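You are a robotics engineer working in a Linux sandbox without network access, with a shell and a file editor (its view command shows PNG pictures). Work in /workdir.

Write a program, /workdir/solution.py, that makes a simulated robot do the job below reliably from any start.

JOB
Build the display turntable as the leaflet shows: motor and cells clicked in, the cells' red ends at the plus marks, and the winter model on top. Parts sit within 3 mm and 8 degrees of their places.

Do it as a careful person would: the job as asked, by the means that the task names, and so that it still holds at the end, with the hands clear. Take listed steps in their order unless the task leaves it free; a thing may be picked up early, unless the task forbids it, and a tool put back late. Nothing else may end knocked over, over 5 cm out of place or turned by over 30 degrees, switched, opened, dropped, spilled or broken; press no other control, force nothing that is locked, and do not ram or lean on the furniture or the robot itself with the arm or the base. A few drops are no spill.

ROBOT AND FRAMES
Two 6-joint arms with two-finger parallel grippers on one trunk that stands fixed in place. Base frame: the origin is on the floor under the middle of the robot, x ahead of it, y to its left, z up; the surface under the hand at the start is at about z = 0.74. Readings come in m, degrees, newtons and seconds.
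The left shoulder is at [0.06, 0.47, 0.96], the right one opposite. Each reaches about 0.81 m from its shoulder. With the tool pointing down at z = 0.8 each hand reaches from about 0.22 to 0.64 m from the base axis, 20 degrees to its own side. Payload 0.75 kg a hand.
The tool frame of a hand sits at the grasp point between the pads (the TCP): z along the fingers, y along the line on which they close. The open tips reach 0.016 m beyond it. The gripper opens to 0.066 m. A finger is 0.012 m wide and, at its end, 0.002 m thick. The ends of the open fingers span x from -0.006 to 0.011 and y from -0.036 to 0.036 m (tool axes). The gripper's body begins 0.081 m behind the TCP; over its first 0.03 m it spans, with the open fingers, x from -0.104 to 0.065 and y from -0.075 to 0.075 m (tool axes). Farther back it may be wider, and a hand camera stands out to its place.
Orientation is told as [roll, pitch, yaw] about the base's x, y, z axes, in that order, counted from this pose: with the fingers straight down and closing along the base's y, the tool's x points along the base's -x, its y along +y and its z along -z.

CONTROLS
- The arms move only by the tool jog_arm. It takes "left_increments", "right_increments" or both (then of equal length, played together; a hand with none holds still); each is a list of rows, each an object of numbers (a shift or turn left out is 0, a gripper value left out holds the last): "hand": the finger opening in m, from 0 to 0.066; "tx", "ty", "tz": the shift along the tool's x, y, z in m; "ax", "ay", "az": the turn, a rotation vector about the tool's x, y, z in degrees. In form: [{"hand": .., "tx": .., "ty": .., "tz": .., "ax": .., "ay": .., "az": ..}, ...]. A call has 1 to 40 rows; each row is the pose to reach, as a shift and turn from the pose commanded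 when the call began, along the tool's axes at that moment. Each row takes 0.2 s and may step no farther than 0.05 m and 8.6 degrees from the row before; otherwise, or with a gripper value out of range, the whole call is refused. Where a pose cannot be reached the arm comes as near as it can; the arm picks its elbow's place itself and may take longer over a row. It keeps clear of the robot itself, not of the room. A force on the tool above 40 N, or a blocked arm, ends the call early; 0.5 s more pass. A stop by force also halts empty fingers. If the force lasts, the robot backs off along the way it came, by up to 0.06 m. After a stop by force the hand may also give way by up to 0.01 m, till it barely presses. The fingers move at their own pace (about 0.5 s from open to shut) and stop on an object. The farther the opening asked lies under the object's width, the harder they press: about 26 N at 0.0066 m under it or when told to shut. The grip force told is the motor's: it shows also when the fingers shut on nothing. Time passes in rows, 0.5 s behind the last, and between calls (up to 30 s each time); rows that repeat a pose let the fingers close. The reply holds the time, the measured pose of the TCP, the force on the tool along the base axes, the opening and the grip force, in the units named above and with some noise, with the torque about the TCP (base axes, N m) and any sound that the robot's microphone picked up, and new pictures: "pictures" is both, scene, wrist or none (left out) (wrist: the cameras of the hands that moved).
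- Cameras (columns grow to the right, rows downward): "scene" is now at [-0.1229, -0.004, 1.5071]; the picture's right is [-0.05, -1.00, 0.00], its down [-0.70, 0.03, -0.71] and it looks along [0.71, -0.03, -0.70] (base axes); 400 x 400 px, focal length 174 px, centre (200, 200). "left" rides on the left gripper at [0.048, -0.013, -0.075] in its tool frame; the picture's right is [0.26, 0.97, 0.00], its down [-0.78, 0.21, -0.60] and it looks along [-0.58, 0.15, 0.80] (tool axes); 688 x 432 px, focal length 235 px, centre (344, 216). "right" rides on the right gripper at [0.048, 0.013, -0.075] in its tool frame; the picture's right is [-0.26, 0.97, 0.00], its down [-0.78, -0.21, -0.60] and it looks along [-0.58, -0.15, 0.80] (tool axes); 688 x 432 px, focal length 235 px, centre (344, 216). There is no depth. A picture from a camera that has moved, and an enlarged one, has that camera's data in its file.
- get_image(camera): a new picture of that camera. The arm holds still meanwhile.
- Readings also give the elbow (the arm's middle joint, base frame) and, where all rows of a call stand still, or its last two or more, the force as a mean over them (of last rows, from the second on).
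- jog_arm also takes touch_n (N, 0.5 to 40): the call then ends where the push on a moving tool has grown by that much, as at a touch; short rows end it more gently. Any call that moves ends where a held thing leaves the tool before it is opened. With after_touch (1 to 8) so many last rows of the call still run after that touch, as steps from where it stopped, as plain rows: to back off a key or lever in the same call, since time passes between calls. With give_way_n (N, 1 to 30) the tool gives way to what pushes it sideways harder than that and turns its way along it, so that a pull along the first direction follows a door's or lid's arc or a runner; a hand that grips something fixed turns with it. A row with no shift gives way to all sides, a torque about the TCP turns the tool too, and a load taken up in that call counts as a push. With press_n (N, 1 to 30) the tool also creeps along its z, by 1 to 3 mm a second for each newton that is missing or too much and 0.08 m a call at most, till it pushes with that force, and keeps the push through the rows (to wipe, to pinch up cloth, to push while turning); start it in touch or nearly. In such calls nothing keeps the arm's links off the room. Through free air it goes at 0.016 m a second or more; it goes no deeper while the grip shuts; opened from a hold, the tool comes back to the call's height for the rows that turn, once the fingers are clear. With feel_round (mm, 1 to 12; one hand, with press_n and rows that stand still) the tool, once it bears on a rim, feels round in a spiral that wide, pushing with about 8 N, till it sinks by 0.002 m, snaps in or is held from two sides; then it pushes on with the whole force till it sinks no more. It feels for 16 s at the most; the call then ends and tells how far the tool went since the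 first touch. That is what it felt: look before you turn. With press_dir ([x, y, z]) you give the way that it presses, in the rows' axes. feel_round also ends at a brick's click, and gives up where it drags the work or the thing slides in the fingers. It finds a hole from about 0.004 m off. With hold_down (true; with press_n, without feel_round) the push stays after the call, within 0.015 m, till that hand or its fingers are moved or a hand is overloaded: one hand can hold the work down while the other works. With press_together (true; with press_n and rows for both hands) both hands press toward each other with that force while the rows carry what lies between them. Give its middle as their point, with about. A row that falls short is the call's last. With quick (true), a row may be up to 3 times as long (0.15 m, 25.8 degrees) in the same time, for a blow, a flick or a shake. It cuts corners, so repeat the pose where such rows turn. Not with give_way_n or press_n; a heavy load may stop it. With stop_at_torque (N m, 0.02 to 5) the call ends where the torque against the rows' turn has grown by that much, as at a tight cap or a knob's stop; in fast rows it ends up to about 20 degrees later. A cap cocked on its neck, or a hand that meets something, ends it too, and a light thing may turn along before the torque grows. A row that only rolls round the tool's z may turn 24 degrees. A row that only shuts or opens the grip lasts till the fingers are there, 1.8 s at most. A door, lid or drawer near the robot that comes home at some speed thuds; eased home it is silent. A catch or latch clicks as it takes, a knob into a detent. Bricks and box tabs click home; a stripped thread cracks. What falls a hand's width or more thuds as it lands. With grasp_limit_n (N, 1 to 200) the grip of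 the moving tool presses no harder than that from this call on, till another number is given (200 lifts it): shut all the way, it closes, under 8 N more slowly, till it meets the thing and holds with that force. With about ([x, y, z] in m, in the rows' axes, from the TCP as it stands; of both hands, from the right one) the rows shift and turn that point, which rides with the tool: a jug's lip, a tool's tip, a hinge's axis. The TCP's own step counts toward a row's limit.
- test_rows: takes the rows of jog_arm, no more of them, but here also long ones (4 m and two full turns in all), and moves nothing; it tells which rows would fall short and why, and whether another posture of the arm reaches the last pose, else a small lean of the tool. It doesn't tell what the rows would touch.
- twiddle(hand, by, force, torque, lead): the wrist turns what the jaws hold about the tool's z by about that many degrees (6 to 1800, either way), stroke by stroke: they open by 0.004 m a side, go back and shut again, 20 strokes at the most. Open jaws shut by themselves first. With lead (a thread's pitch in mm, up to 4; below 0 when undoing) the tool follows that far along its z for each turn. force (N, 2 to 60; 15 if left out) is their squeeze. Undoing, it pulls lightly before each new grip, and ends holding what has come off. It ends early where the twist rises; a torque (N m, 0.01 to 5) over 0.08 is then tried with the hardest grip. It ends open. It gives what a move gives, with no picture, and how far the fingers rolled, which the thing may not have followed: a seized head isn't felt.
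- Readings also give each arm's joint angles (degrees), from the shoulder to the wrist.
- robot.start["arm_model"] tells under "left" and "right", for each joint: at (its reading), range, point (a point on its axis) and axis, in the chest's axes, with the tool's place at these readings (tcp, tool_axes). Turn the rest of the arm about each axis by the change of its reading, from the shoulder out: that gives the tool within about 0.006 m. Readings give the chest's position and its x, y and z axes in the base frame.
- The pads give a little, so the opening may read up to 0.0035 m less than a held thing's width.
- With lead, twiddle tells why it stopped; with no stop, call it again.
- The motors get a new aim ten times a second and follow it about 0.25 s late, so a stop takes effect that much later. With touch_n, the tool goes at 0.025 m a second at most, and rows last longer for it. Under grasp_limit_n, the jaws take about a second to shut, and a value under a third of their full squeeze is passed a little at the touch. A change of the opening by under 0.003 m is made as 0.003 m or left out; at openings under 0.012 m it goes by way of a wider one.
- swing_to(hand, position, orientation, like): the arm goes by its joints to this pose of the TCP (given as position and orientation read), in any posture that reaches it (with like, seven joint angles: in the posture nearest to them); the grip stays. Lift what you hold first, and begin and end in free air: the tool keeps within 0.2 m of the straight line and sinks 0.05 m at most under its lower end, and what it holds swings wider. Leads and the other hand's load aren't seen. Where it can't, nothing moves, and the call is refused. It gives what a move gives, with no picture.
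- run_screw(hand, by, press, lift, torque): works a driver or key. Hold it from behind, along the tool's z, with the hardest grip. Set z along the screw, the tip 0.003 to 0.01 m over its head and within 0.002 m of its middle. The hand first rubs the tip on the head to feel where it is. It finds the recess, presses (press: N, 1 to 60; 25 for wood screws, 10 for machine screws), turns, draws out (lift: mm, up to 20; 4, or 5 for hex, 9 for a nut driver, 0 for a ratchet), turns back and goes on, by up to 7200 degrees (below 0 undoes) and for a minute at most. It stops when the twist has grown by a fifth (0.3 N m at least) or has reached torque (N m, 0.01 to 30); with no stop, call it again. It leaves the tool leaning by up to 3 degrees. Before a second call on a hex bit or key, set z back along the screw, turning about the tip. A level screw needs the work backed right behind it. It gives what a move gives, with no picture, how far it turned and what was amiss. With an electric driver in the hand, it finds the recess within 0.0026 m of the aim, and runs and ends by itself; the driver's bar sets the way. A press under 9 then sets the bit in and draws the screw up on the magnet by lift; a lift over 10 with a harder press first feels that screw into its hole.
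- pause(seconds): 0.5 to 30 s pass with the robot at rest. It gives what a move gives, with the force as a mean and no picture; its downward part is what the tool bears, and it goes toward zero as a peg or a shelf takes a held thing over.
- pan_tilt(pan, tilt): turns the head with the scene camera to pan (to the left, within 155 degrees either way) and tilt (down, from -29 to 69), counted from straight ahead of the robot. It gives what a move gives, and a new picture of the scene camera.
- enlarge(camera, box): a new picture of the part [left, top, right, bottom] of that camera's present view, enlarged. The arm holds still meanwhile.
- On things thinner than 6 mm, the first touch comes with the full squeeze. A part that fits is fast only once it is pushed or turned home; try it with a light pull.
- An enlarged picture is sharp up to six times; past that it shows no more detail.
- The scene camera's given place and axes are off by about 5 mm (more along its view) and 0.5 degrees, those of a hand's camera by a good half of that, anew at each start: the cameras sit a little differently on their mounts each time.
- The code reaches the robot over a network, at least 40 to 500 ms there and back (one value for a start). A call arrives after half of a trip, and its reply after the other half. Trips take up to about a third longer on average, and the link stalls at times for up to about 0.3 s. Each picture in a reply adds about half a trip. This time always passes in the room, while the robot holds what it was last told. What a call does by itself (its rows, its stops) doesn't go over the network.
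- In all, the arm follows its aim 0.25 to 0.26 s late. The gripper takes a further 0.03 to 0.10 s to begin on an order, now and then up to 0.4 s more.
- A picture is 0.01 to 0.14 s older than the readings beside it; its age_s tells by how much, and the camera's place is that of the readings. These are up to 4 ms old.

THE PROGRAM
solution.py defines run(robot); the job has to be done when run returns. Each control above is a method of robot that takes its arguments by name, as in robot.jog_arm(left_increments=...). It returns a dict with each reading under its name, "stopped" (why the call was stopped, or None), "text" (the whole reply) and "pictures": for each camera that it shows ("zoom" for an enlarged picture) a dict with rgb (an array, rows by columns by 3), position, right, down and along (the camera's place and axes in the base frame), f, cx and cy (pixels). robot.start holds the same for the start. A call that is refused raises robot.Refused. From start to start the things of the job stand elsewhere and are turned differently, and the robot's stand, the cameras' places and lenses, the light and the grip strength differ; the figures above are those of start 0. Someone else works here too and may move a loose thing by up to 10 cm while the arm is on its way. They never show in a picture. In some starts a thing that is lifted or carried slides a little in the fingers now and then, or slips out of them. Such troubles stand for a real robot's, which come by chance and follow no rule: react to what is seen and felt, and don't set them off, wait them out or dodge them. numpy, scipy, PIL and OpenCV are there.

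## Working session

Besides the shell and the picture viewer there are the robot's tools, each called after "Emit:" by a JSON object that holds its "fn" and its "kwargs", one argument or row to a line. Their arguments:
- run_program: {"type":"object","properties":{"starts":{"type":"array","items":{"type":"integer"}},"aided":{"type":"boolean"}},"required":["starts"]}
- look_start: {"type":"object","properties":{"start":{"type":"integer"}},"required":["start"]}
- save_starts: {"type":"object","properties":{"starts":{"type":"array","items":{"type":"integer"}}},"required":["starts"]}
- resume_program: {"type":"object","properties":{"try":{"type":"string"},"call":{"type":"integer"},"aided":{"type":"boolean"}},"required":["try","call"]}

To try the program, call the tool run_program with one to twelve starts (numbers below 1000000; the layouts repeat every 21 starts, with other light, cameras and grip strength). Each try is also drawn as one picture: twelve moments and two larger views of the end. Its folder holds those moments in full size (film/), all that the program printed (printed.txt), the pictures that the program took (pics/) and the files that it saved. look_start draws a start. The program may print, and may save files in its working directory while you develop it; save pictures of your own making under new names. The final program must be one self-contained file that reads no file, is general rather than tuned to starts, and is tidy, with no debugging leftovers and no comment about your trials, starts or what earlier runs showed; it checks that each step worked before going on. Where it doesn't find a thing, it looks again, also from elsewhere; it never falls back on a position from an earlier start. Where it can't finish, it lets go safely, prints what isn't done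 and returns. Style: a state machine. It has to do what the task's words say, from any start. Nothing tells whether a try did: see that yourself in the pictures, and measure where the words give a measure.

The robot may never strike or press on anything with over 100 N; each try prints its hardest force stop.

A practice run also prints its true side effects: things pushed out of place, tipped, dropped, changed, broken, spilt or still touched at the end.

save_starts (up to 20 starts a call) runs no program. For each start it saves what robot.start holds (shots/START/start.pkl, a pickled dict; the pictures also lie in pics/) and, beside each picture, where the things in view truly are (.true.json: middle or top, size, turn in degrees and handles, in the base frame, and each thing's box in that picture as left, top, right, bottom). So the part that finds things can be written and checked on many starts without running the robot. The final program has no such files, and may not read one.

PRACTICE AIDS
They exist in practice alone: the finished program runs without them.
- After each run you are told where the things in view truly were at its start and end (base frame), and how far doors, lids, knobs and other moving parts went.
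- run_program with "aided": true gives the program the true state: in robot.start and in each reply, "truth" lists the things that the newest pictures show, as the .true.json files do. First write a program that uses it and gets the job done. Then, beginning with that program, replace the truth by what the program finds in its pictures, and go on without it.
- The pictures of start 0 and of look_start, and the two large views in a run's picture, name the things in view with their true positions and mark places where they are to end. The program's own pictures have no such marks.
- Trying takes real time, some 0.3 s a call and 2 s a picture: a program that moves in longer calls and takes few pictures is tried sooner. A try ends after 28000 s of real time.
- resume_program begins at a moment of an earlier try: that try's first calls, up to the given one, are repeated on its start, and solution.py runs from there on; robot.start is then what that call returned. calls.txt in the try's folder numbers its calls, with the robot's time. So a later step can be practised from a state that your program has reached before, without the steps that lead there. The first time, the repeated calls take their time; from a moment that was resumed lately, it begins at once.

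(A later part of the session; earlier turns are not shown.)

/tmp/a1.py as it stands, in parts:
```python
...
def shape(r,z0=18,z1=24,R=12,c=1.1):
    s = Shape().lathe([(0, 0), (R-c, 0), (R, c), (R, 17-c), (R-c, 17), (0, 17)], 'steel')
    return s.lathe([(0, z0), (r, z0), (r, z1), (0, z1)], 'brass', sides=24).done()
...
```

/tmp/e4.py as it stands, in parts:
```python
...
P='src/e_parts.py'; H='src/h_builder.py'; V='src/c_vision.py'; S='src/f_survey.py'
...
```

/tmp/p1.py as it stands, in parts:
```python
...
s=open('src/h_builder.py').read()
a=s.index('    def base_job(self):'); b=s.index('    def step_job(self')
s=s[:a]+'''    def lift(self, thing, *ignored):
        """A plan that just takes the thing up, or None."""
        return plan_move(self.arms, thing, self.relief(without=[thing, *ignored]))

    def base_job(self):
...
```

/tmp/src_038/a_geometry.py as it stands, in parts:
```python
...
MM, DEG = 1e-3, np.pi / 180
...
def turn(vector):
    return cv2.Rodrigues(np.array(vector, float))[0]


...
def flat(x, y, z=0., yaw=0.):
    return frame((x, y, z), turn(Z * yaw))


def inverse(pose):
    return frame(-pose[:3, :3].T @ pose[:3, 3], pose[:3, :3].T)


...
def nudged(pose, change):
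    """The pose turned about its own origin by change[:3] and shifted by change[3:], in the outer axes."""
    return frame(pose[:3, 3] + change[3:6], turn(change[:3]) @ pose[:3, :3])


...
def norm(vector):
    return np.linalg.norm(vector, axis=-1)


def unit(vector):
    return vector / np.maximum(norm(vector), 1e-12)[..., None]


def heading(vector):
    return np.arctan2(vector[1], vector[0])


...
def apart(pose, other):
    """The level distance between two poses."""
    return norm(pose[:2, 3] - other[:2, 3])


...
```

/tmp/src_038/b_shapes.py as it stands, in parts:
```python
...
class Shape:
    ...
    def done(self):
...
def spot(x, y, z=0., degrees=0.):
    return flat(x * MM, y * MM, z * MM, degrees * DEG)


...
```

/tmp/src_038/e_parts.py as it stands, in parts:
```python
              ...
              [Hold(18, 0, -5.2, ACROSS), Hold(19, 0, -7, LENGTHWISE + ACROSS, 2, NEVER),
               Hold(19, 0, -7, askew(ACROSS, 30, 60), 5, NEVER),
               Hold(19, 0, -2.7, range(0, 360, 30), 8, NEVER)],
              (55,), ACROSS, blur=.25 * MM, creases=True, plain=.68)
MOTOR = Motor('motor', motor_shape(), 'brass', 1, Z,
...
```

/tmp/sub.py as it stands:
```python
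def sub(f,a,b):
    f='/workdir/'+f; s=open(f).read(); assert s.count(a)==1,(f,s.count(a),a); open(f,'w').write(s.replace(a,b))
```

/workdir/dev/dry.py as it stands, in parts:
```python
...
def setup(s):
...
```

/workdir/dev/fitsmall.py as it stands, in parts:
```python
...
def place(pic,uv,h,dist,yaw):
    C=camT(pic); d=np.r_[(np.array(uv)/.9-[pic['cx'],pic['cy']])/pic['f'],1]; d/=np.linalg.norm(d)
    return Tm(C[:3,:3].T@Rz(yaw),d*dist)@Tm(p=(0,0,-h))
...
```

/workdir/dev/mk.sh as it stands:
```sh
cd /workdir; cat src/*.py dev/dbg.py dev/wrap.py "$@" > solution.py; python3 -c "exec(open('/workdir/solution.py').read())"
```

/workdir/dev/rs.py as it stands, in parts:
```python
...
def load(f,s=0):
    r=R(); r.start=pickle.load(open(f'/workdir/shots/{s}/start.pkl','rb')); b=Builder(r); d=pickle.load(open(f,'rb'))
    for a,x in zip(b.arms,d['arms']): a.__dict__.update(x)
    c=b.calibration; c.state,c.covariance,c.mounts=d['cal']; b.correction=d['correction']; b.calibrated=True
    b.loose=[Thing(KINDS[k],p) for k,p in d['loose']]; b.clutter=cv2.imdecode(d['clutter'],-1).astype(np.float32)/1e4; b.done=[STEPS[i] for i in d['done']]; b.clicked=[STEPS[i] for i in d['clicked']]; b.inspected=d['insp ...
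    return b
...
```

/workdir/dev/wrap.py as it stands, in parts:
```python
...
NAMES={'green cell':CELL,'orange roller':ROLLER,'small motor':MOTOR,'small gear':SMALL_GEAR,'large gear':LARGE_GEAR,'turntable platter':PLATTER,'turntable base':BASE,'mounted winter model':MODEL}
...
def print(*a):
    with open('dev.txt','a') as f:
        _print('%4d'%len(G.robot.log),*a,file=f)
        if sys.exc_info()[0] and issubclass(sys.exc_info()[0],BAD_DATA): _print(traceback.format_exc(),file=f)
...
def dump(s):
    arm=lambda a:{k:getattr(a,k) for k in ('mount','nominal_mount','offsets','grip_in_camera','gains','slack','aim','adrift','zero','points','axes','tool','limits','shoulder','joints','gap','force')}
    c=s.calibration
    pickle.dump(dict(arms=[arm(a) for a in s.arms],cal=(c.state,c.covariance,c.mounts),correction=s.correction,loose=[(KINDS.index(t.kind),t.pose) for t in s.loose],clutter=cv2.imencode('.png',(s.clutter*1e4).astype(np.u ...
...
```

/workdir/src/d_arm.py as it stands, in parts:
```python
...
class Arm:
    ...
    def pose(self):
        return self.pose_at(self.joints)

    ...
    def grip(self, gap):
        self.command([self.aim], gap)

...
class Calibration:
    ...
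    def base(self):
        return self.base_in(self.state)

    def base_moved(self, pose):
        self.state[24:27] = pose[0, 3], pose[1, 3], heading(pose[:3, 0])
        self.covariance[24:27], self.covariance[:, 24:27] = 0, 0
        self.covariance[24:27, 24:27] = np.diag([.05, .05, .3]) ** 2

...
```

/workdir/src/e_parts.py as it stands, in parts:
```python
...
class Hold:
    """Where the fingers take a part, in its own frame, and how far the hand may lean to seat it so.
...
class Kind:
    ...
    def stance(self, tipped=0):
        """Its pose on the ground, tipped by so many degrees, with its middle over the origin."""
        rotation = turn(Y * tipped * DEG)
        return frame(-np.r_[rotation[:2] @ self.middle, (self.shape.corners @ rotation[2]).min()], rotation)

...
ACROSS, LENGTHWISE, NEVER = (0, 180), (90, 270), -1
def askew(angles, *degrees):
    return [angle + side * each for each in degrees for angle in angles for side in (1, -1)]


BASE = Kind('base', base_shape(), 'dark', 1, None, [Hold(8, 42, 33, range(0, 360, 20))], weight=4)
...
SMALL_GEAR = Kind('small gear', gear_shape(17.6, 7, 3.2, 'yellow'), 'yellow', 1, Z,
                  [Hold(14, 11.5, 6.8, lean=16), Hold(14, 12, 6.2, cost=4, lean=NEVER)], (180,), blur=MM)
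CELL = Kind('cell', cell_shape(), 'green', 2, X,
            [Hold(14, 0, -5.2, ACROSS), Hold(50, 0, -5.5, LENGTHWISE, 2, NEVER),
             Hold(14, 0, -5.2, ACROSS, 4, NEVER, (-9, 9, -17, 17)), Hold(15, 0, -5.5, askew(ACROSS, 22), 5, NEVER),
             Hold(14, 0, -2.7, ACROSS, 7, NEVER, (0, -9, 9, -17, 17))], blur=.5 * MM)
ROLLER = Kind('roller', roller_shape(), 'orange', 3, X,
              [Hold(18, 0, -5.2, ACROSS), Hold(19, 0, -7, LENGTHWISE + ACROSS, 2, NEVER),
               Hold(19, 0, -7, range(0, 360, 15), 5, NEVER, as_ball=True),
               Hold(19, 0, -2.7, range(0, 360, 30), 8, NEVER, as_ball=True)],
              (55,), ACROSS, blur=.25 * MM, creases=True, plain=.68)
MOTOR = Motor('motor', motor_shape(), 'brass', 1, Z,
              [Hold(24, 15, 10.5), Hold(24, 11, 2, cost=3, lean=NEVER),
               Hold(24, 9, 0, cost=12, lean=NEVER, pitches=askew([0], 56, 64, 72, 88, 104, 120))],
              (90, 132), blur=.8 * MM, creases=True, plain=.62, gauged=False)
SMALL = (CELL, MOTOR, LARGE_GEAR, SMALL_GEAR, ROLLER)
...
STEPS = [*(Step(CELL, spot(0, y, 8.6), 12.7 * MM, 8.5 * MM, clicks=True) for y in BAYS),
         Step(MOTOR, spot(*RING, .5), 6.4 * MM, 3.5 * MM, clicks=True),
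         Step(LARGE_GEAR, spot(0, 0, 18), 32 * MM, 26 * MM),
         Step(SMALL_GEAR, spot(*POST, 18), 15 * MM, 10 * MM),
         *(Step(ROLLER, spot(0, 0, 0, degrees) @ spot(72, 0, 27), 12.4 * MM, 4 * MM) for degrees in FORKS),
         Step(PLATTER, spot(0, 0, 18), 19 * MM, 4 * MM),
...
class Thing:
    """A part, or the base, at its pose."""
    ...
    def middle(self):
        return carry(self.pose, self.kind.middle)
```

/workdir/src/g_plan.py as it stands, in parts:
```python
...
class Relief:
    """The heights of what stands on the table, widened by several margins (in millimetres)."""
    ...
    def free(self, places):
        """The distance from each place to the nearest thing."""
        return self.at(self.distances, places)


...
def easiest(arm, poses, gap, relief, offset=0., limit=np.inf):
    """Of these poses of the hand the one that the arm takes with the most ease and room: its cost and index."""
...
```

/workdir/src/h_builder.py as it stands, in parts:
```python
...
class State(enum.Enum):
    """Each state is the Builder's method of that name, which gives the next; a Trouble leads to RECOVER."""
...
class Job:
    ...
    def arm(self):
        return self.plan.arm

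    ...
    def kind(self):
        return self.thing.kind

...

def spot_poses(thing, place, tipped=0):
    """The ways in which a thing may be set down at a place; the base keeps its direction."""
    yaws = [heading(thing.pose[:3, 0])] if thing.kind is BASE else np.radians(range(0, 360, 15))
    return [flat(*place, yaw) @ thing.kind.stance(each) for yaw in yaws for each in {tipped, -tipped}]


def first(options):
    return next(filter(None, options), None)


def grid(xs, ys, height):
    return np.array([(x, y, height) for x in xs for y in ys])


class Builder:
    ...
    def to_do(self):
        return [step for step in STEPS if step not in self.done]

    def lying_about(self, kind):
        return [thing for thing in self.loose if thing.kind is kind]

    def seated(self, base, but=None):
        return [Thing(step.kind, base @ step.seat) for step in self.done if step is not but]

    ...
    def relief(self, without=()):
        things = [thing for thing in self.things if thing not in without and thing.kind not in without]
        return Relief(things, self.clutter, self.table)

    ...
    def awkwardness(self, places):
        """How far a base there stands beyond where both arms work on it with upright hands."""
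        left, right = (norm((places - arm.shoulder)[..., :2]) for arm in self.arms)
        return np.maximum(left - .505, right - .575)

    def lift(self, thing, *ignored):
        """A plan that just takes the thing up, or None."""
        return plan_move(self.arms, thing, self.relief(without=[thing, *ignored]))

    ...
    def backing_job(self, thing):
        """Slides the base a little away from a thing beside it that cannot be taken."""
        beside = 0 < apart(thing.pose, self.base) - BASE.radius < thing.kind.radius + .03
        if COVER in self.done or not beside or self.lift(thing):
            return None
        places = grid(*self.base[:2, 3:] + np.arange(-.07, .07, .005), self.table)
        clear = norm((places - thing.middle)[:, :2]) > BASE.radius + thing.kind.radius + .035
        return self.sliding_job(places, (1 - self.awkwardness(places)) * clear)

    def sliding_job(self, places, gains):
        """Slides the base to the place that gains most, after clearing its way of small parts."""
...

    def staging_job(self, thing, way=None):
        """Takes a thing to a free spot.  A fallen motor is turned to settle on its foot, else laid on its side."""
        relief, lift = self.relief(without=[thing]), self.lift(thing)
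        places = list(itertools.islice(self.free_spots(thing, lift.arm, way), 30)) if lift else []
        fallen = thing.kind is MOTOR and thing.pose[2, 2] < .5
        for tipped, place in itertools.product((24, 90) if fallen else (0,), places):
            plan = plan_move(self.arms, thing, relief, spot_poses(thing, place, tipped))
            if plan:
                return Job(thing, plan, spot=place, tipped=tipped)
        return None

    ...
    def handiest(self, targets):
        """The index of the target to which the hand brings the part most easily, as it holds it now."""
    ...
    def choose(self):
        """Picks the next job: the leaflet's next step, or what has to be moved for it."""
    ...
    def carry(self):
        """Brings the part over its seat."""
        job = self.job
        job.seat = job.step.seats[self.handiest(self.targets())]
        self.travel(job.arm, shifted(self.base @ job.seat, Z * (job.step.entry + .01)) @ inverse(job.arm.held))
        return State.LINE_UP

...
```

```bash
cd /workdir; grep -v "^ *[0-9]* \{4,\}\(base\|sink\|held\|loose\|press\)" runs/040_start618/dev.txt | cut -c1-170
```

```text
   3 SURVEY t=214/2
  12     platter 1.00 model 0.95 large gear 0.93 cell 0.98 cell 0.98 roller 0.96 roller 0.94 roller 0.73 small gear 0.88 motor 0.93
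  12 CALIBRATE t=214/16
  40     [ 1.16  0.08 -0.   -1.79 -1.01 -1.11 -0.88  0.03  0.27  0.64  1.37 -3.27] table 740.1 [  5.32 -17.68   0.08]
  40 FETCH t=307/82 roller left spot [0.51 0.19 0.74] cost 10.0 pitch -8 [536.3 50.3 749.1 | -0.0 0.0 69.0]
  46 FETCH t=324/102 roller left spot [0.51 0.19 0.74] cost 12.7 pitch 24 [536.1 43.6 789.3 | 50.7 -37.7 97.4]
  55 FETCH t=346/117 roller left spot [0.51 0.19 0.74] cost 9.4 pitch -24 [536.6 49.4 747.8 | 63.9 -26.0 122.9]
  71 SET_DOWN t=369/134
  84 FETCH t=391/158 small gear right spot [ 0.26 -0.09  0.74] cost 0.1 pitch 0 [408.9 -68.2 740.1 | 0.0 0.0 0.0]
  96 SET_DOWN t=414/178
 110 FETCH t=434/202 motor left spot [0.26 0.16 0.74] cost 0.5 pitch 0 [330.2 -4.8 740.1 | -0.0 0.0 0.0]
 125 SET_DOWN t=460/223
 142 FETCH t=484/247 base right spot [0.33 0.04 0.74] cost 7.4 pitch -24 [572.8 -44.9 748.1 | 0.0 0.0 -91.8]
 153 DRAG t=506/264
 178 FETCH t=585/331 cell left seat cost 2.0 pitch 0 [453.7 206.5 747.1 | -0.0 0.0 5.7]
 192 CARRY t=607/346
 197 SEAT t=619/359 cell 0 [0. 0. 0.] [ 60.  36.  92.  -4.  46. -57.]
 207       HEARD snap F [-0.4 -1.2 16.4]
 210 CHECK t=637/376
 212 FETCH t=640/378 cell left seat cost 0.6 pitch 0 [341.1 208.1 747.1 | -0.0 -0.0 -43.2]
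 230 CARRY t=667/396
 237 SEAT t=680/409 cell 0 [0. 0. 0.] [ 60.  36.  93.   2.  52. -61.]
 243       HEARD snap F [-0.5 -0.2 13.3]
 246 CHECK t=693/421
 247 FETCH t=694/422 motor left seat cost 0.8 pitch 0 [260.0 160.0 740.1 | 0.0 0.0 -60.0]
 260 CARRY t=714/435
 267 SEAT t=724/447 motor 0 [0. 0. 0.] [ 50.  46.  72.   1.  64. -70.]
 273 SEAT t=730/456 motor 1 [-0.06 -0.19 -0.45] [ 50.  46.  71.   1.  64. -70.]
 281       HEARD snap F [ 1.1 -0.9 20.2]
 284 CHECK t=747/472
 285 FETCH t=748/473 large gear left spot [0.4  0.2  0.74] cost 9.6 pitch -32 [656.3 115.9 740.1 | -0.0 0.0 -0.0]
 297 SET_DOWN t=768/490
 313 FETCH t=795/518 large gear left seat cost 0.1 pitch 0 [400.0 200.0 740.5 | 0.0 0.0 105.0]
 325 CARRY t=816/532
 334 SEAT t=829/545 large gear 0 [0. 0. 0.] [57. 41. 73.  2. 66. -4.]
 350 CHECK t=849/567
 353     sits large gear True 0.90 mm[-0.16 -0.26 0.74] deg[0.1 -0.0 0.3]
 353 FETCH t=851/570 small gear left seat cost 1.6 pitch -8 [260.0 -90.0 740.1 | 0.0 0.0 60.0]
 367 CARRY t=872/586
 373 SEAT t=882/597 small gear 0 [0. 0. 0.] [53. 41. 76. -0. 58. 23.]
 384 CHECK t=897/614
 387     sits small gear True 0.92 mm[0.04 0.21 -0.17] deg[-0.2 -0.1 2.5]
 387 FETCH t=898/618 roller left seat cost 2.3 pitch 0 [475.6 159.8 749.1 | 0.0 -0.0 14.0]
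 398 CARRY t=917/630
 404 SEAT t=926/640 roller 0 [0. 0. 0.] [48. 54. 54. 19. 69. 12.]
 413 SEAT t=936/655 roller 1 [-0.28  0.29  0.79] [48. 54. 54. 19. 70. 11.]
 422 SEAT t=947/671 roller 2 [-0.26  0.26  0.7 ] [48. 54. 55. 20. 69. 11.]
 432 CHECK t=961/697
 435     sits roller True 0.85 mm[-0.11 0.60 0.03] deg[0.1 -0.0 -0.3]
 435 END by cap
 436 END done 6 real 704
```

```bash
cd /workdir; cat dev/dry.py; nproc; free -g | head -2; ls runs/035_start*/state*.pkl | head -3; ls -d runs/03[345]* | tr '\n' ' '
```

```text
import sys,time; sys.path.insert(0,'/workdir/dev')
import lay
exec(open('/workdir/dev/sv.py').read())
class R:
    Refused=KeyError
def setup(s):
    r=R(); r.start=pickle.load(open(f'/workdir/shots/{s}/start.pkl','rb')); b=Builder(r); T=lay.things(s); bodies=[]
    for t in T:
        p=flat(*t['centre'][:2],.74,t['yaw']*DEG); k=NAMES.get(t['name'])
        if k is BASE: b.calibration.base_moved(p)
        elif k: b.loose.append(Thing(k,p@(flat(0,.017) if k is MODEL else np.eye(4))@k.stance()))
        elif 'rest' in t['name']: bodies.append((Shape().prism(oblong(t['size'][0]*500+2,t['size'][1]*500+2),0,11,'dark').done(),p))
    bx=b.calibration.base[0,3]; b.clutter=heights(bodies,.74,CORNER,EXTENT)[0]
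    xs=CORNER[0]+np.arange(EXTENT[0])*MM; ys=CORNER[1]-np.arange(EXTENT[1])*MM
    b.clutter=np.maximum(b.clutter,np.where((ys[:,None]<.16)&(ys[:,None]>-.26),np.clip((xs-max(.69,bx+.1))*2,0,.3),0)); b.clutter[:,xs<.212]=.03; b.clutter=b.clutter.astype(np.float32)
    b.inspected=True; return b
if __name__=='__main__':
  for s in map(int,sys.argv[1:]):
    b=setup(s); out=[]; t0=time.time()
    try:
        for _ in range(22):
            if b.choose() is not State.FETCH: break
            j=b.job; k=j.thing.kind
            out.append('%s%s%s%d/%.0f'%(k.name[:3],j.plan.arm.side[0].upper(),'' if j.step else '>(%.2f %.2f)'%tuple(j.spot[:2]),j.plan.grip.pitch,j.plan.cost))
            if k is BASE: b.calibration.base_moved(spot_poses(j.thing,j.spot)[0]); continue
            b.loose.remove(j.thing)
            if j.step: b.done.append(j.step)
            else:
                j.plan.arm.held=inverse(j.plan.grip.pose); j.plan.arm.gap=j.plan.grip.hold.width*MM; P=spot_poses(j.thing,j.spot); b.loose.append(Thing(k,P[b.handiest(P)]))
    except Trouble as e: out.append('TROUBLE %s'%e)
    print(s,'%.0fs'%(time.time()-t0),' '.join(out),flush=True)
2
               total        used        free      shared  buff/cache   available
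Mem:               3           0           3           0           0           3
runs/035_start500/state116.pkl
runs/035_start500/state154.pkl
runs/035_start500/state186.pkl
runs/033_start399 runs/033_start400 runs/033_start401 runs/033_start402 runs/033_start403 runs/033_start404 runs/033_start405 runs/033_start406 runs/033_start407 runs/033_start408 runs/033_start409 runs/033_start411 runs/034_start410 runs/034_start412 runs/034_start413 runs/034_start414 runs/034_start415 runs/034_start416 runs/034_start417 runs/034_start418 runs/034_start420 runs/034_start421 runs/034_start422 runs/034_start423 runs/035_start500 runs/035_start501 runs/035_start502 runs/035_start504 runs/035_start505 runs/035_start506 runs/035_start507 runs/035_start508 runs/035_start509 runs/035_start510 runs/035_start511 runs/035_start512 
```

```bash
cd /workdir; cat > dev/dry2.py <<'E'
# planner only: parts are moved or slip at random; counts dead ends
src=open('/workdir/dev/dry.py').read(); exec(src[:src.index("if __name__")])
def fits(b,thing,pose):
    rel=b.relief(without=[BASE if thing.kind is BASE else thing]+([t.kind for t in b.seated(b.base)]*0))
    if thing.kind is BASE: rel=Relief(b.loose,b.clutter,b.table)
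    pts=carry(pose,thing.kind.shape.corners); pts=np.r_[pts,(pts+pose[:3,3])/2]
    return rel.free(pts).min()>.0005 and pts[:,0].min()>.225 and (thing.kind is BASE or apart(pose,b.base)>BASE.radius*.95)
def trial(seed):
    rng=np.random.default_rng(seed); s=seed%21; b=setup(s); out=[]; t0=time.time()
    moves=set(rng.integers(0,14,2)); slips=set(rng.integers(0,10,2)); result='LOOP'
    for n in range(40):
        st=b.choose()
        if st is State.DONE: result='ok'; break
        if st is not State.FETCH: result='STUCK %s'%[(t.kind.name,t.middle.round(3).tolist(),'r=%.3f'%min(norm((t.middle-a.shoulder)[:2]) for a in b.arms),'tilt %d'%np.degrees(np.arccos(min(1,t.pose[2,2])))) for t in b.lying_about(b.to_do[0].kind)]; break
        j=b.job; k=j.kind; t=j.thing
        if n in moves:
            for _ in range(30):
                d=rng.uniform(.03,.1)*turn(Z*rng.uniform(0,7))@X; p=nudged(t.pose,np.r_[Z*rng.uniform(-1.2,1.2),d])
                if fits(b,t,p):
                    if k is BASE: b.calibration.base_moved(p)
                    else: t.pose=p
                    out.append('[moved %s %.2f %.2f]'%(k.name,*p[:2,3])); break
            continue
        out.append('%s%s%s'%(k.name[:3],j.arm.side[0].upper(),'' if j.step else '>(%.2f %.2f)'%tuple(j.spot[:2])))
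        if k is BASE: b.calibration.base_moved(spot_poses(t,j.spot)[0]); continue
        if n in slips and k in SMALL:
            end=(b.base@j.step.seat)[:3,3] if j.step else j.spot
            at=t.middle+rng.uniform(0,1)*(end-t.middle)+rng.normal(0,.025,3)
            if rng.random()<.5: at=b.base[:3,3]+turn(Z*rng.uniform(0,7))@X*.05
            tip=rng.choice((0,)+k.tumbles) if k in (ROLLER,MOTOR) else 0; away=unit((at-b.base[:3,3])*(1,1,0)); yaw=rng.uniform(0,7)
            for d in np.arange(0,.12,.002):
                p=flat(*(at+away*d)[:2],b.table,yaw)@k.stance(tip)
                if apart(p,b.base)>BASE.radius*.95 and fits(b,t,p): t.pose=p; out.append('[slip %.2f %.2f tip %d gap %d]'%(*p[:2,3],tip,(apart(p,b.base)-BASE.radius)*1e3)); break
            continue
        if j.step: b.loose.remove(t); b.done.append(j.step)
        else:
            b.loose.remove(t); j.arm.held=inverse(j.plan.grip.pose); j.arm.gap=j.plan.grip.hold.width*MM; P=spot_poses(t,j.spot,j.tipped)
            p=P[b.handiest(P)]; j.arm.held=np.eye(4)
            if j.tipped==24: p=flat(*j.spot)@k.stance()
            b.loose.append(Thing(k,p))
    if result!='ok': pickle.dump((b.base,[(KINDS.index(t.kind),t.pose) for t in b.loose],len(b.done)),open('/tmp/dry_%d.pkl'%seed,'wb'))
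    print(seed,result,'%.0fs'%(time.time()-t0),' '.join(out) if result!='ok' else len(out),flush=True)
KINDS=list(NAMES.values())
def again(seed):
    b=setup(seed%21); base,loose,n=pickle.load(open('/tmp/dry_%d.pkl'%seed,'rb')); b.calibration.base_moved(base); b.loose=[Thing(KINDS[k],p) for k,p in loose]; b.done=list(STEPS[:n]); return b
if __name__=='__main__':
    for seed in map(int,sys.argv[1:]):
        try: trial(seed)
        except Trouble as e: print(seed,'TROUBLE',e,flush=True)
E
head -5 dev/lv.py; export OMP_NUM_THREADS=1 OPENBLAS_NUM_THREADS=1; (timeout 560 python3 dev/dry2.py $(seq 0 2 200) > /tmp/d0.txt 2>&1 &) ; timeout 560 python3 dev/dry2.py $(seq 1 2 200) > /tmp/d1.txt 2>&1; cat /tmp/d0.txt /tmp/d1.txt | grep -c ' ok '; cat /tmp/d0.txt /tmp/d1.txt | grep -v ' ok ' | cut -c1-420
```

```text
import sys,glob,pickle,time
exec(''.join(open(f).read() for f in sorted(glob.glob('/workdir/src/*.py')))+open('/workdir/dev/dbg.py').read())
def loadview(f,shrink=1.):
    png,ff,c,pose,bodies,screens,gap=pickle.load(open(f,'rb')); im=cv2.imdecode(png,-1)
    if shrink!=1: im=cv2.resize(im,None,fx=shrink,fy=shrink,interpolation=cv2.INTER_AREA)
16
0 STUCK [] 7s rolL>(0.38 0.19) motL>(0.32 0.20) celL>(0.37 0.26) [slip 0.36 0.11 tip 0 gap 114] celL>(0.37 0.26) basL>(0.33 0.04) celL [slip 0.35 0.15 tip 0 gap 14] celL celL>(0.45 0.16) [moved cell 0.42 0.22] celL motL [moved large gear 0.70 0.32] larL>(0.58 0.42) larL smaL rolL
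2 STUCK [] 2s celL>(0.41 0.19) basR>(0.33 0.04) celL [slip 0.42 0.08 tip 0 gap 5] [moved cell 0.48 0.11] celL
8 STUCK [] 14s motL>(0.48 0.15) basR>(0.33 0.04) celL celL [moved cell 0.39 0.30] celL motL larL>(0.47 0.13) larL smaL [slip 0.27 -0.05 tip 0 gap 15] [moved small gear 0.34 -0.07] smaR rolL rolL>(0.58 0.39) rolL
10 STUCK [] 3s larL>(0.26 0.18) motL>(0.38 0.23) basR>(0.33 0.04) celL celL motL larL smaL rolL rolL
18 STUCK [('roller', [0.791, 0.318, 0.749], 'r=0.747', 'tilt 0')] 13s larR>(0.26 -0.10) motL>(0.33 0.20) basR>(0.33 0.04) celL celL [moved motor 0.37 0.23] motL larR larR smaL rolL rolL [moved roller 0.79 0.32]
Traceback (most recent call last):
  File "/workdir/dev/dry2.py", line 48, in <module>
    try: trial(seed)
         ~~~~~^^^^^^
  File "/workdir/dev/dry2.py", line 9, in trial
    rng=np.random.default_rng(seed); s=seed%21; b=setup(s); out=[]; t0=time.time()
                                                  ~~~~~^^^
  File "<string>", line 7, in setup
FileNotFoundError: [Errno 2] No such file or directory: '/workdir/shots/20/start.pkl'
5 STUCK [] 6s motL>(0.44 0.16) motL>(0.44 0.16) basR>(0.33 0.04) celL
7 STUCK [] 4s basR>(0.33 0.04) celL celL motL larL>(0.50 0.17) larL smaR [slip 0.42 -0.02 tip 0 gap 17] smaR [moved roller 0.40 0.22] rolL rolR
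15 STUCK [] 0s 
21 STUCK [] 7s rolL>(0.38 0.19) motL>(0.32 0.20) celL>(0.37 0.26) basL>(0.33 0.04) [moved cell 0.46 0.09] celL celL celL motL larL [moved small gear 0.61 0.19] smaL rolL
23 STUCK [] 1s [moved cell 0.43 0.17] basR>(0.33 0.04) celL
27 STUCK [('small gear', [0.802, 0.299, 0.746], 'r=0.761', 'tilt 0')] 7s [moved base 0.47 -0.01] basR>(0.33 0.04) celL [slip 0.37 0.13 tip 0 gap 7] celL>(0.46 0.14) [slip 0.39 -0.06 tip 0 gap 23] celR celL>(0.48 0.19) celL motL larL [moved small gear 0.80 0.30]
29 STUCK [] 8s [moved motor 0.45 0.17] basR>(0.33 0.04) celL celL motL larL>(0.47 0.13) [slip 0.41 -0.04 tip 0 gap 27] larR smaL rolL rolL>(0.58 0.39) rolL
31 STUCK [] 10s larL>(0.26 0.18) [slip 0.61 0.10 tip 0 gap 27] motL>(0.26 0.18) basR>(0.33 0.04) celL celL celL motL [moved large gear 0.58 0.14] larL smaL rolL rolL
33 STUCK [('motor', [0.43, 0.027, 0.753], 'r=0.577', 'tilt 131')] 3s basR>(0.33 0.04) celL celL motL [slip 0.43 0.02 tip 132 gap 10]
Traceback (most recent call last):
  File "/workdir/dev/dry2.py", line 48, in <module>
    try: trial(seed)
         ~~~~~^^^^^^
  File "/workdir/dev/dry2.py", line 9, in trial
    rng=np.random.default_rng(seed); s=seed%21; b=setup(s); out=[]; t0=time.time()
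                                                  ~~~~~^^^
  File "<string>", line 7, in setup
FileNotFoundError: [Errno 2] No such file or directory: '/workdir/shots/20/start.pkl'
```

```bash
cd /workdir; sed -i 's/seed%21/seed%20/g; s/        if st is State.DONE: result=.ok.; break/        if st is State.SEARCH: b.done.append(b.to_do[0]); continue\n&/' dev/dry2.py
export OMP_NUM_THREADS=1 OPENBLAS_NUM_THREADS=1; (timeout 570 python3 dev/dry2.py $(seq 0 2 300) > /tmp/d0.txt 2>&1 &) ; timeout 570 python3 dev/dry2.py $(seq 1 2 300) > /tmp/d1.txt 2>&1; cat /tmp/d0.txt /tmp/d1.txt | grep -c ' ok '; cat /tmp/d0.txt /tmp/d1.txt | grep -v ' ok ' | awk '{s=$0; if(length(s)>260) s=substr(s,1,120) " ... " substr(s,length(s)-130); print s}'
```

```text
59
18 STUCK [('roller', [0.791, 0.318, 0.749], 'r=0.747', 'tilt 0')] 11s larR>(0.26 -0.10) motL>(0.33 0.20) basR>(0.33 0.04) celL celL [moved motor 0.37 0.23] motL larR larR smaL rolL rolL [moved roller 0.79 0.32]
60 LOOP 272s rolL>(0.38 0.19) [slip 0.39 0.08 tip 55 gap 82] rolL>(0.38 0.19) [moved motor 0.38 -0.03] motR>(0.26 -0.08) ... >(0.32 0.20) motL>(0.32 0.20) motL>(0.32 0.20) motL>(0.32 0.20) motL>(0.32 0.20) motL>(0.32 0.20) motL>(0.32 0.20) motL>(0.32 0.20)
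49 LOOP 256s [moved small gear 0.39 -0.12] rolL>(0.43 0.16) motL>(0.37 0.19) celL>(0.29 0.21) basR>(0.33 0.04) [moved ce ... >(0.37 0.15) motL>(0.37 0.15) motL>(0.37 0.15) motL>(0.37 0.15) motL>(0.37 0.15) motL>(0.37 0.15) motL>(0.37 0.15) motL>(0.37 0.15)
51 STUCK [('roller', [0.659, -0.029, 0.749], 'r=0.744', 'tilt 0')] 18s basR>(0.33 0.04) celL celL motL [slip 0.51 0.13 tip 90 gap 107] motL>(0.48 0.15) [moved motor 0.54 0.16] motL larL smaL rolL rolL rolL>(0.58 0.40) rolL [moved roller 0.66 -0.03]
```

```bash
cd /workdir; grep "^60 \|^49 " /tmp/d0.txt /tmp/d1.txt | cut -c1-420; cat > /tmp/q3.py <<'E'
src=open('/workdir/dev/dry2.py').read(); exec(src[:src.rindex("if __name__")])
def showjob(j): return j and (j.kind.name, j.thing.middle.round(3), j.arm.side, j.step and 'seat', j.spot, j.tipped, round(j.plan.cost,1), j.plan.grip.pitch, j.plan.grip.hold.width)
for seed in (60,49,33):
    b=again(seed); m=b.lying_about(MOTOR)[0]; print(seed,m.middle,m.pose[:3,2].round(2),b.base[:3,3],[(t.kind.name,t.middle[:2].round(2)) for t in b.loose if t is not m and apart(t.pose,m.pose)<.15])
    p=b.lift(m); print(' lift',p and (p.cost,p.arm.side,p.grip.pitch)); b.choose(); print(' ',showjob(b.job))
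    rel=b.relief(without=[m])
    for g in MOTOR.grips:
        if abs(g.pitch)>50:
            print('  ',g.pitch,[round(easiest(a,[m.pose@tw@g.pose for tw in g.twins],g.hold.opening,rel)[0],1) for a in b.arms],end='')
    print()
E
python3 /tmp/q3.py
```

```text
/tmp/d0.txt:60 LOOP 272s rolL>(0.38 0.19) [slip 0.39 0.08 tip 55 gap 82] rolL>(0.38 0.19) [moved motor 0.38 -0.03] motR>(0.26 -0.08) [slip 0.32 -0.02 tip 132 gap 149] [moved motor 0.36 0.02] motL>(0.32 0.20) celL>(0.36 0.27) basL>(0.33 0.04) celL celL motL>(0.32 0.20) motL>(0.32 0.20) motL>(0.32 0.20) motL>(0.32 0.20) motL>(0.32 0.20) motL>(0.32 0.20) motL>(0.32 0.20) motL>(0.32 0.20) motL>(0.32 0.20) motL>(0.32 0.20
/tmp/d1.txt:49 LOOP 256s [moved small gear 0.39 -0.12] rolL>(0.43 0.16) motL>(0.37 0.19) celL>(0.29 0.21) basR>(0.33 0.04) [moved cell 0.39 0.25] celL celL motL [slip 0.39 0.13 tip 132 gap 10] basL>(0.32 0.00) motL>(0.37 0.15) motL>(0.37 0.15) motL>(0.37 0.15) motL>(0.37 0.15) motL>(0.37 0.15) motL>(0.37 0.15) motL>(0.37 0.15) motL>(0.37 0.15) motL>(0.37 0.15) motL>(0.37 0.15) motL>(0.37 0.15) motL>(0.37 0.15) motL>(
60 [0.32 0.2  0.75] [-0.71  0.71  0.  ] [0.33 0.04 0.75] [('roller', array([0.38, 0.19]))]
 lift (np.float64(12.008648468618043), 'left', 104)
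  ('motor', array([0.32, 0.2 , 0.75]), 'left', None, array([0.32, 0.2 , 0.74]), 90, np.float64(12.0), 104, 24)
   56 [inf, inf]   -56 [inf, inf]   64 [inf, inf]   -64 [inf, inf]   72 [np.float64(5.0), inf]   -72 [inf, inf]   88 [np.float64(0.6), inf]   -88 [np.float64(1.5), inf]   104 [np.float64(0.0), inf]   -104 [np.float64(1.2), inf]   120 [np.float64(1.5), inf]   -120 [inf, inf]
49 [0.37 0.15 0.75] [-0.71  0.71  0.  ] [0.32 0.   0.75] [('roller', array([0.48, 0.16])), ('roller', array([0.43, 0.16]))]
 lift (np.float64(12.0068267071231), 'left', 104)
  ('motor', array([0.37, 0.15, 0.75]), 'left', None, array([0.37, 0.15, 0.74]), 90, np.float64(12.0), 104, 24)
   56 [inf, inf]   -56 [inf, inf]   64 [inf, inf]   -64 [inf, inf]   72 [np.float64(2.2), inf]   -72 [inf, inf]   88 [np.float64(0.0), inf]   -88 [np.float64(1.0), inf]   104 [np.float64(0.0), inf]   -104 [np.float64(2.1), inf]   120 [np.float64(0.2), inf]   -120 [inf, inf]
33 [0.43 0.03 0.75] [ 0.12  0.73 -0.67] [0.33 0.04 0.75] [('small gear', array([ 0.56, -0.02])), ('roller', array([0.56, 0.04]))]
 lift None
  None
   56 [inf, inf]   -56 [inf, inf]   64 [inf, inf]   -64 [inf, inf]   72 [inf, inf]   -72 [inf, inf]   88 [inf, inf]   -88 [inf, inf]   104 [inf, inf]   -104 [inf, inf]   120 [inf, inf]   -120 [inf, inf]
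```

```bash
cd /workdir; cat > /tmp/p3.py <<'E'
exec(open('/tmp/sub.py').read())
sub('src/h_builder.py','''    """The ways in which a thing may be set down at a place; the base keeps its direction."""
    yaws = [heading(thing.pose[:3, 0])] if thing.kind is BASE else np.radians(range(0, 360, 15))
    return [flat(*place, yaw) @ thing.kind.stance(each) for yaw in yaws for each in {tipped, -tipped}]
''','''    """The ways in which a thing may be set down at a place.

    The base keeps its direction; a part on its side points away from the robot, where it can be righted."""
    yaws = [heading(thing.pose[:3, 0])] if thing.kind is BASE else np.radians(range(0, 360, 15))
    poses = [flat(*place, yaw) @ thing.kind.stance(each) for yaw in yaws for each in {tipped, -tipped}]
    return [pose for pose in poses if tipped < 90 or pose[0, 2] > .6]
''')
sub('src/h_builder.py','''        places = grid(*self.base[:2, 3:] + np.arange(-.07, .07, .005), self.table)
        clear = norm((places - thing.middle)[:, :2]) > BASE.radius + thing.kind.radius + .035
        return self.sliding_job(places, (1 - self.awkwardness(places)) * clear)
''','''        places = grid(*self.base[:2, 3:] + np.arange(-.13, .13, .005), self.table)
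        clear = norm((places - thing.middle)[:, :2]) > BASE.radius + thing.kind.radius + .035
        return self.sliding_job(places, (1 - self.awkwardness(places) - norm(places - self.base[:3, 3])) * clear)
''')
E
python3 /tmp/p3.py; cat > dev/dry3.py <<'E'
# planner only: one tumbled part round the base or anywhere
src=open('/workdir/dev/dry2.py').read(); exec(src[:src.rindex("if __name__")])
def trial(seed):
    rng=np.random.default_rng(seed); b=setup(seed%20); out=[]; t0=time.time(); result='LOOP'
    k=(MOTOR,MOTOR,ROLLER,CELL,SMALL_GEAR,MOTOR)[seed%6]; n0=[s.kind for s in STEPS].index(k)
    b.calibration.base_moved(flat(.33,.04,0,rng.uniform(0,7))); b.done=list(STEPS[:n0])
    b.loose=[t for t in b.loose if t.kind not in [s.kind for s in STEPS[:n0+1]] and apart(t.pose,b.base)>BASE.radius+t.kind.radius+.01]
    t=Thing(k,flat(0,0)); b.loose.append(t); tip=rng.choice(k.tumbles) if k in (ROLLER,MOTOR) else 0
    while True:
        away=turn(Z*rng.uniform(-2.2,2.2))@X; yaw=rng.uniform(0,7); more=rng.choice([0,0,.006,.015,.03,.1])
        ds=[d for d in np.arange(BASE.radius,BASE.radius+.04,.002) if fits(b,t,flat(*(b.base[:3,3]+away*d)[:2],b.table,yaw)@k.stance(tip))]
        if ds:
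            p=flat(*(b.base[:3,3]+away*(ds[0]+more))[:2],b.table,yaw)@k.stance(tip)
            if fits(b,t,p): break
    t.pose=p; out.append('%s %.2f %.2f tip %d more %d:'%(k.name,*p[:2,3],tip,more*1e3))
    for n in range(8):
        st=b.choose()
        if st is not State.FETCH: result='STUCK'; break
        j=b.job; k=j.kind; t=j.thing
        out.append('%s%s%s%d'%(k.name[:3],j.arm.side[0].upper(),'' if j.step else '>(%.2f %.2f %d)'%(*j.spot[:2],j.tipped),j.plan.grip.pitch))
        if k is BASE: b.calibration.base_moved(spot_poses(t,j.spot)[0]); continue
        if j.step: result='ok'; break
        b.loose.remove(t); j.arm.held=inverse(j.plan.grip.pose); j.arm.gap=j.plan.grip.hold.width*MM; P=spot_poses(t,j.spot,j.tipped)
        p=P[b.handiest(P)]; j.arm.held=np.eye(4)
        if j.tipped==24: p=flat(*j.spot)@k.stance()
        if j.plan.grip.hold.as_ball and t.pose[2,2]<.9: p=flat(*j.spot,heading(p[:3,0]))@k.stance(55)
        b.loose.append(Thing(k,p))
    if result!='ok': pickle.dump((b.base,[(KINDS.index(t.kind),t.pose) for t in b.loose],len(b.done)),open('/tmp/dry_%d.pkl'%seed,'wb'))
    print(seed,result,'%.0fs'%(time.time()-t0),' '.join(out),flush=True)
if __name__=='__main__':
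    for seed in map(int,sys.argv[1:]):
        try: trial(seed)
        except Trouble as e: print(seed,'TROUBLE',e,flush=True)
E
export OMP_NUM_THREADS=1 OPENBLAS_NUM_THREADS=1; (timeout 570 python3 dev/dry3.py $(seq 1000 1400) > /tmp/d0.txt 2>&1 &) ; timeout 570 python3 dev/dry3.py $(seq 2000 2400) > /tmp/d1.txt 2>&1; cat /tmp/d0.txt /tmp/d1.txt | grep -c ' ok '; cat /tmp/d0.txt /tmp/d1.txt | grep -v ' ok ' | cut -c1-220 | head -30;  cat /tmp/d0.txt /tmp/d1.txt | grep  ' ok .*bas' | cut -c1-200 | head -12
```

```text
180
1010 LOOP 9s roller 0.43 0.06 tip 55 more 0: rolL>(0.46 0.13 0)0 rolL>(0.46 0.13 0)0 rolL>(0.46 0.13 0)0 rolL>(0.46 0.13 0)0 rolL>(0.46 0.13 0)0 rolL>(0.46 0.13 0)0 rolL>(0.46 0.13 0)0 rolL>(0.46 0.13 0)0
1027 LOOP 42s motor 0.43 0.07 tip 90 more 15: motL>(0.46 0.12 90)-88 motL>(0.46 0.12 90)-88 motL>(0.46 0.12 90)-88 motL>(0.46 0.12 90)-88 motL>(0.46 0.12 90)-88 motL>(0.46 0.12 90)-88 motL>(0.46 0.12 90)-88 motL>(0.46 0.
1043 LOOP 39s motor 0.42 -0.00 tip 90 more 0: motR>(0.46 0.00 90)-104 motR>(0.46 0.00 90)-104 motR>(0.46 0.00 90)-104 motR>(0.46 0.00 90)-104 motR>(0.46 0.00 90)-104 motR>(0.46 0.00 90)-104 motR>(0.46 0.00 90)-104 motR>(
1082 LOOP 15s roller 0.41 -0.02 tip 55 more 0: rolR>(0.26 -0.08 0)8 rolR>(0.26 -0.08 0)0 rolR>(0.26 -0.08 0)0 rolR>(0.26 -0.08 0)0 rolR>(0.26 -0.08 0)0 rolR>(0.26 -0.08 0)0 rolR>(0.26 -0.08 0)0 rolR>(0.26 -0.08 0)0
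2051 LOOP 41s motor 0.41 -0.05 tip 132 more 0: motR>(0.46 0.00 90)120 motR>(0.46 0.00 90)-104 motR>(0.46 0.00 90)-104 motR>(0.46 0.00 90)-104 motR>(0.46 0.00 90)-104 motR>(0.46 0.00 90)-104 motR>(0.46 0.00 90)-104 motR>(
2081 LOOP 49s motor 0.44 0.05 tip 132 more 0: motR>(0.46 0.00 90)120 motR>(0.46 0.00 90)-104 motR>(0.46 0.00 90)-104 motR>(0.46 0.00 90)-104 motR>(0.46 0.00 90)-104 motR>(0.46 0.00 90)-104 motR>(0.46 0.00 90)-104 motR>(0
2084 LOOP 10s roller 0.41 0.11 tip 55 more 0: rolL>(0.44 0.15 0)8 rolL>(0.44 0.15 0)0 rolL>(0.44 0.15 0)0 rolL>(0.44 0.15 0)0 rolL>(0.44 0.15 0)0 rolL>(0.44 0.15 0)0 rolL>(0.44 0.15 0)0 rolL>(0.44 0.15 0)0
1001 ok 10s motor 0.34 -0.06 tip 132 more 0: basL>(0.32 0.08 0)0 motR>(0.26 -0.05 90)-120 motR>(0.26 -0.05 24)40 motL0
1002 ok 12s motor 0.39 0.14 tip 132 more 6: basL>(0.32 0.01 0)0 motL>(0.39 0.15 90)-120 motL>(0.39 0.15 24)40 motL-8
1003 ok 20s motor 0.44 0.05 tip 132 more 0: basL>(0.32 0.13 0)0 motL>(0.46 0.01 90)-120 basL>(0.33 0.04 0)0 motL>(0.46 0.01 90)-104 motL>(0.46 0.12 90)-104 motL>(0.46 0.12 24)-72 motL0
1009 ok 12s motor 0.29 -0.07 tip 132 more 0: basL>(0.35 0.07 0)0 motL>(0.26 0.20 90)-120 basL>(0.33 0.04 0)0 motL>(0.26 0.20 24)40 motL0
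1013 ok 5s motor 0.42 0.11 tip 90 more 0: basL>(0.32 0.00 0)0 motL>(0.42 0.12 24)-72 motL0
1021 ok 5s motor 0.26 0.12 tip 90 more 0: basL>(0.34 0.01 0)0 motL>(0.27 0.19 24)40 basL>(0.33 0.04 0)0 motL8
1039 ok 9s motor 0.43 0.08 tip 90 more 6: basL>(0.32 -0.01 0)0 basL>(0.32 0.04 0)0 motL>(0.46 0.12 90)-104 motL>(0.46 0.12 24)-72 motL0
1044 ok 10s motor 0.36 0.15 tip 132 more 6: basL>(0.32 0.01 0)0 motL>(0.37 0.16 90)-104 motL>(0.37 0.16 24)40 motL0
1050 ok 11s motor 0.26 0.12 tip 132 more 0: basL>(0.35 0.01 0)0 motL>(0.26 0.18 90)-120 basL>(0.33 0.04 0)0 motL>(0.26 0.18 24)40 motL0
1055 ok 5s motor 0.44 0.07 tip 90 more 0: basL>(0.32 -0.01 0)0 motL>(0.45 0.11 24)-72 basL>(0.33 0.04 0)0 motL0
1056 ok 8s motor 0.44 0.03 tip 90 more 0: smaL>(0.48 0.15 0)0 basL>(0.32 0.11 0)0 motR>(0.46 0.00 24)64 basL>(0.33 0.04 0)0 motR-16
1057 ok 5s motor 0.41 -0.05 tip 90 more 6: basL>(0.32 0.08 0)0 motL>(0.26 -0.05 24)56 motL0
```

```bash
cd /workdir; cat > /tmp/p4.py <<'E'
exec(open('/tmp/sub.py').read())
import re
s=open('src/h_builder.py').read()
a=s.index('def spot_poses('); b=s.index('def first(')
s=s[:a]+s[b:]
s=s.replace('spot_poses(','self.spot_poses(')
s=s.replace('''    def staging_job(self''','''    def spot_poses(self, thing, place, tipped=0):
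        """The ways in which a thing may be set down at a place.

        The base keeps its direction; a part on its side points to where the hand can come from to right it."""
        yaws = [heading(thing.pose[:3, 0])] if thing.kind is BASE else np.radians(range(0, 360, 15))
        poses = [flat(*place, yaw) @ thing.kind.stance(each) for yaw in yaws for each in {tipped, -tipped}]
        if tipped < 90:
            return poses
        return sorted(poses, key=lambda pose: abs(norm((carry(pose, Z * .1) - self.left.shoulder)[:2]) - .47))[:16]

    def staging_job(self''')
open('src/h_builder.py','w').write(s)
sub('src/e_parts.py', '''               Hold(19, 0, -7, range(0, 360, 15), 5, NEVER, as_ball=True),
               Hold(19, 0, -2.7, range(0, 360, 30), 8, NEVER, as_ball=True)],''', '''               Hold(19, 0, -7, askew(ACROSS, 30, 60), 5, NEVER),
               Hold(19, 0, -7, range(0, 360, 15), 24, NEVER, as_ball=True),
               Hold(19, 0, -2.7, range(0, 360, 30), 26, NEVER, as_ball=True)],''')
E
python3 /tmp/p4.py; sed -i 's/\([^.]\)spot_poses(/\1b.spot_poses(/g' dev/dry.py dev/dry2.py dev/dry3.py
export OMP_NUM_THREADS=1 OPENBLAS_NUM_THREADS=1; (timeout 570 python3 dev/dry3.py $(seq 1000 1400) > /tmp/d0.txt 2>&1 &) ; timeout 570 python3 dev/dry3.py $(seq 2000 2400) > /tmp/d1.txt 2>&1; cat /tmp/d0.txt /tmp/d1.txt | grep -c ' ok '; cat /tmp/d0.txt /tmp/d1.txt | grep -v ' ok ' | cut -c1-220 | head -30;  cat /tmp/d0.txt /tmp/d1.txt | grep  ' ok ' | awk '{print $4, gsub(/[a-z][LR]/,"")}' | sort | uniq -c | tr '\n' ';'
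```

```text
224
     28 cell 1;      8 cell 2;      1 cell 3;     28 motor 2;     56 motor 3;     17 motor 4;      9 motor 5;      1 motor 6;      1 motor 7;     16 roller 1;     21 roller 2;     38 small 1;
```

```bash
cd /workdir; export OMP_NUM_THREADS=1 OPENBLAS_NUM_THREADS=1; (timeout 570 python3 dev/dry2.py 60 $(seq 300 2 700) > /tmp/d0.txt 2>&1 &) ; timeout 570 python3 dev/dry2.py 49 33 $(seq 301 2 700) > /tmp/d1.txt 2>&1; cat /tmp/d0.txt /tmp/d1.txt | grep -c ' ok '; cat /tmp/d0.txt /tmp/d1.txt | grep -v ' ok ' | awk '{s=$0; if(length(s)>260) s=substr(s,1,120) " ... " substr(s,length(s)-130); print s}'
```

```text
134
340 STUCK [('roller', [0.658, 0.043, 0.749], 'r=0.735', 'tilt 0')] 9s [moved roller 0.42 0.02] rolL>(0.38 0.19) [slip 0.66 0.04 tip 0 gap 7] motL>(0.38 0.20) celL>(0.30 0.21) basL>(0.33 0.04) celL [slip 0.38 0.16 tip 0 gap 39] celL celL motL larL smaL
342 STUCK [('small gear', [0.641, -0.003, 0.746], 'r=0.745', 'tilt 0')] 3s celL>(0.41 0.19) basR>(0.33 0.04) celL larL>(0.52 0.21) larL smaR>(0.46 0.00) [slip 0.65 -0.09 tip 0 gap 256] [moved small gear 0.64 -0.00]
357 STUCK [('cell', [0.364, 0.123, 0.747], 'r=0.462', 'tilt 0'), ('cell', [0.408, 0.09, 0.747], 'r=0.515', 'tilt 0')] 6s basR>(0.32 0.03) celL [slip 0.35 0.15 tip 0 gap 25] celL [slip 0.36 0.12 tip 0 gap 8] [moved cell 0.41 0.09]
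```

```bash
cd /workdir; cp -r src /tmp/src_041; echo "DROP['p']=.3" > /tmp/p.py; sh dev/mk.sh dev/drop.py /tmp/p.py
```

```text
(no output)
```

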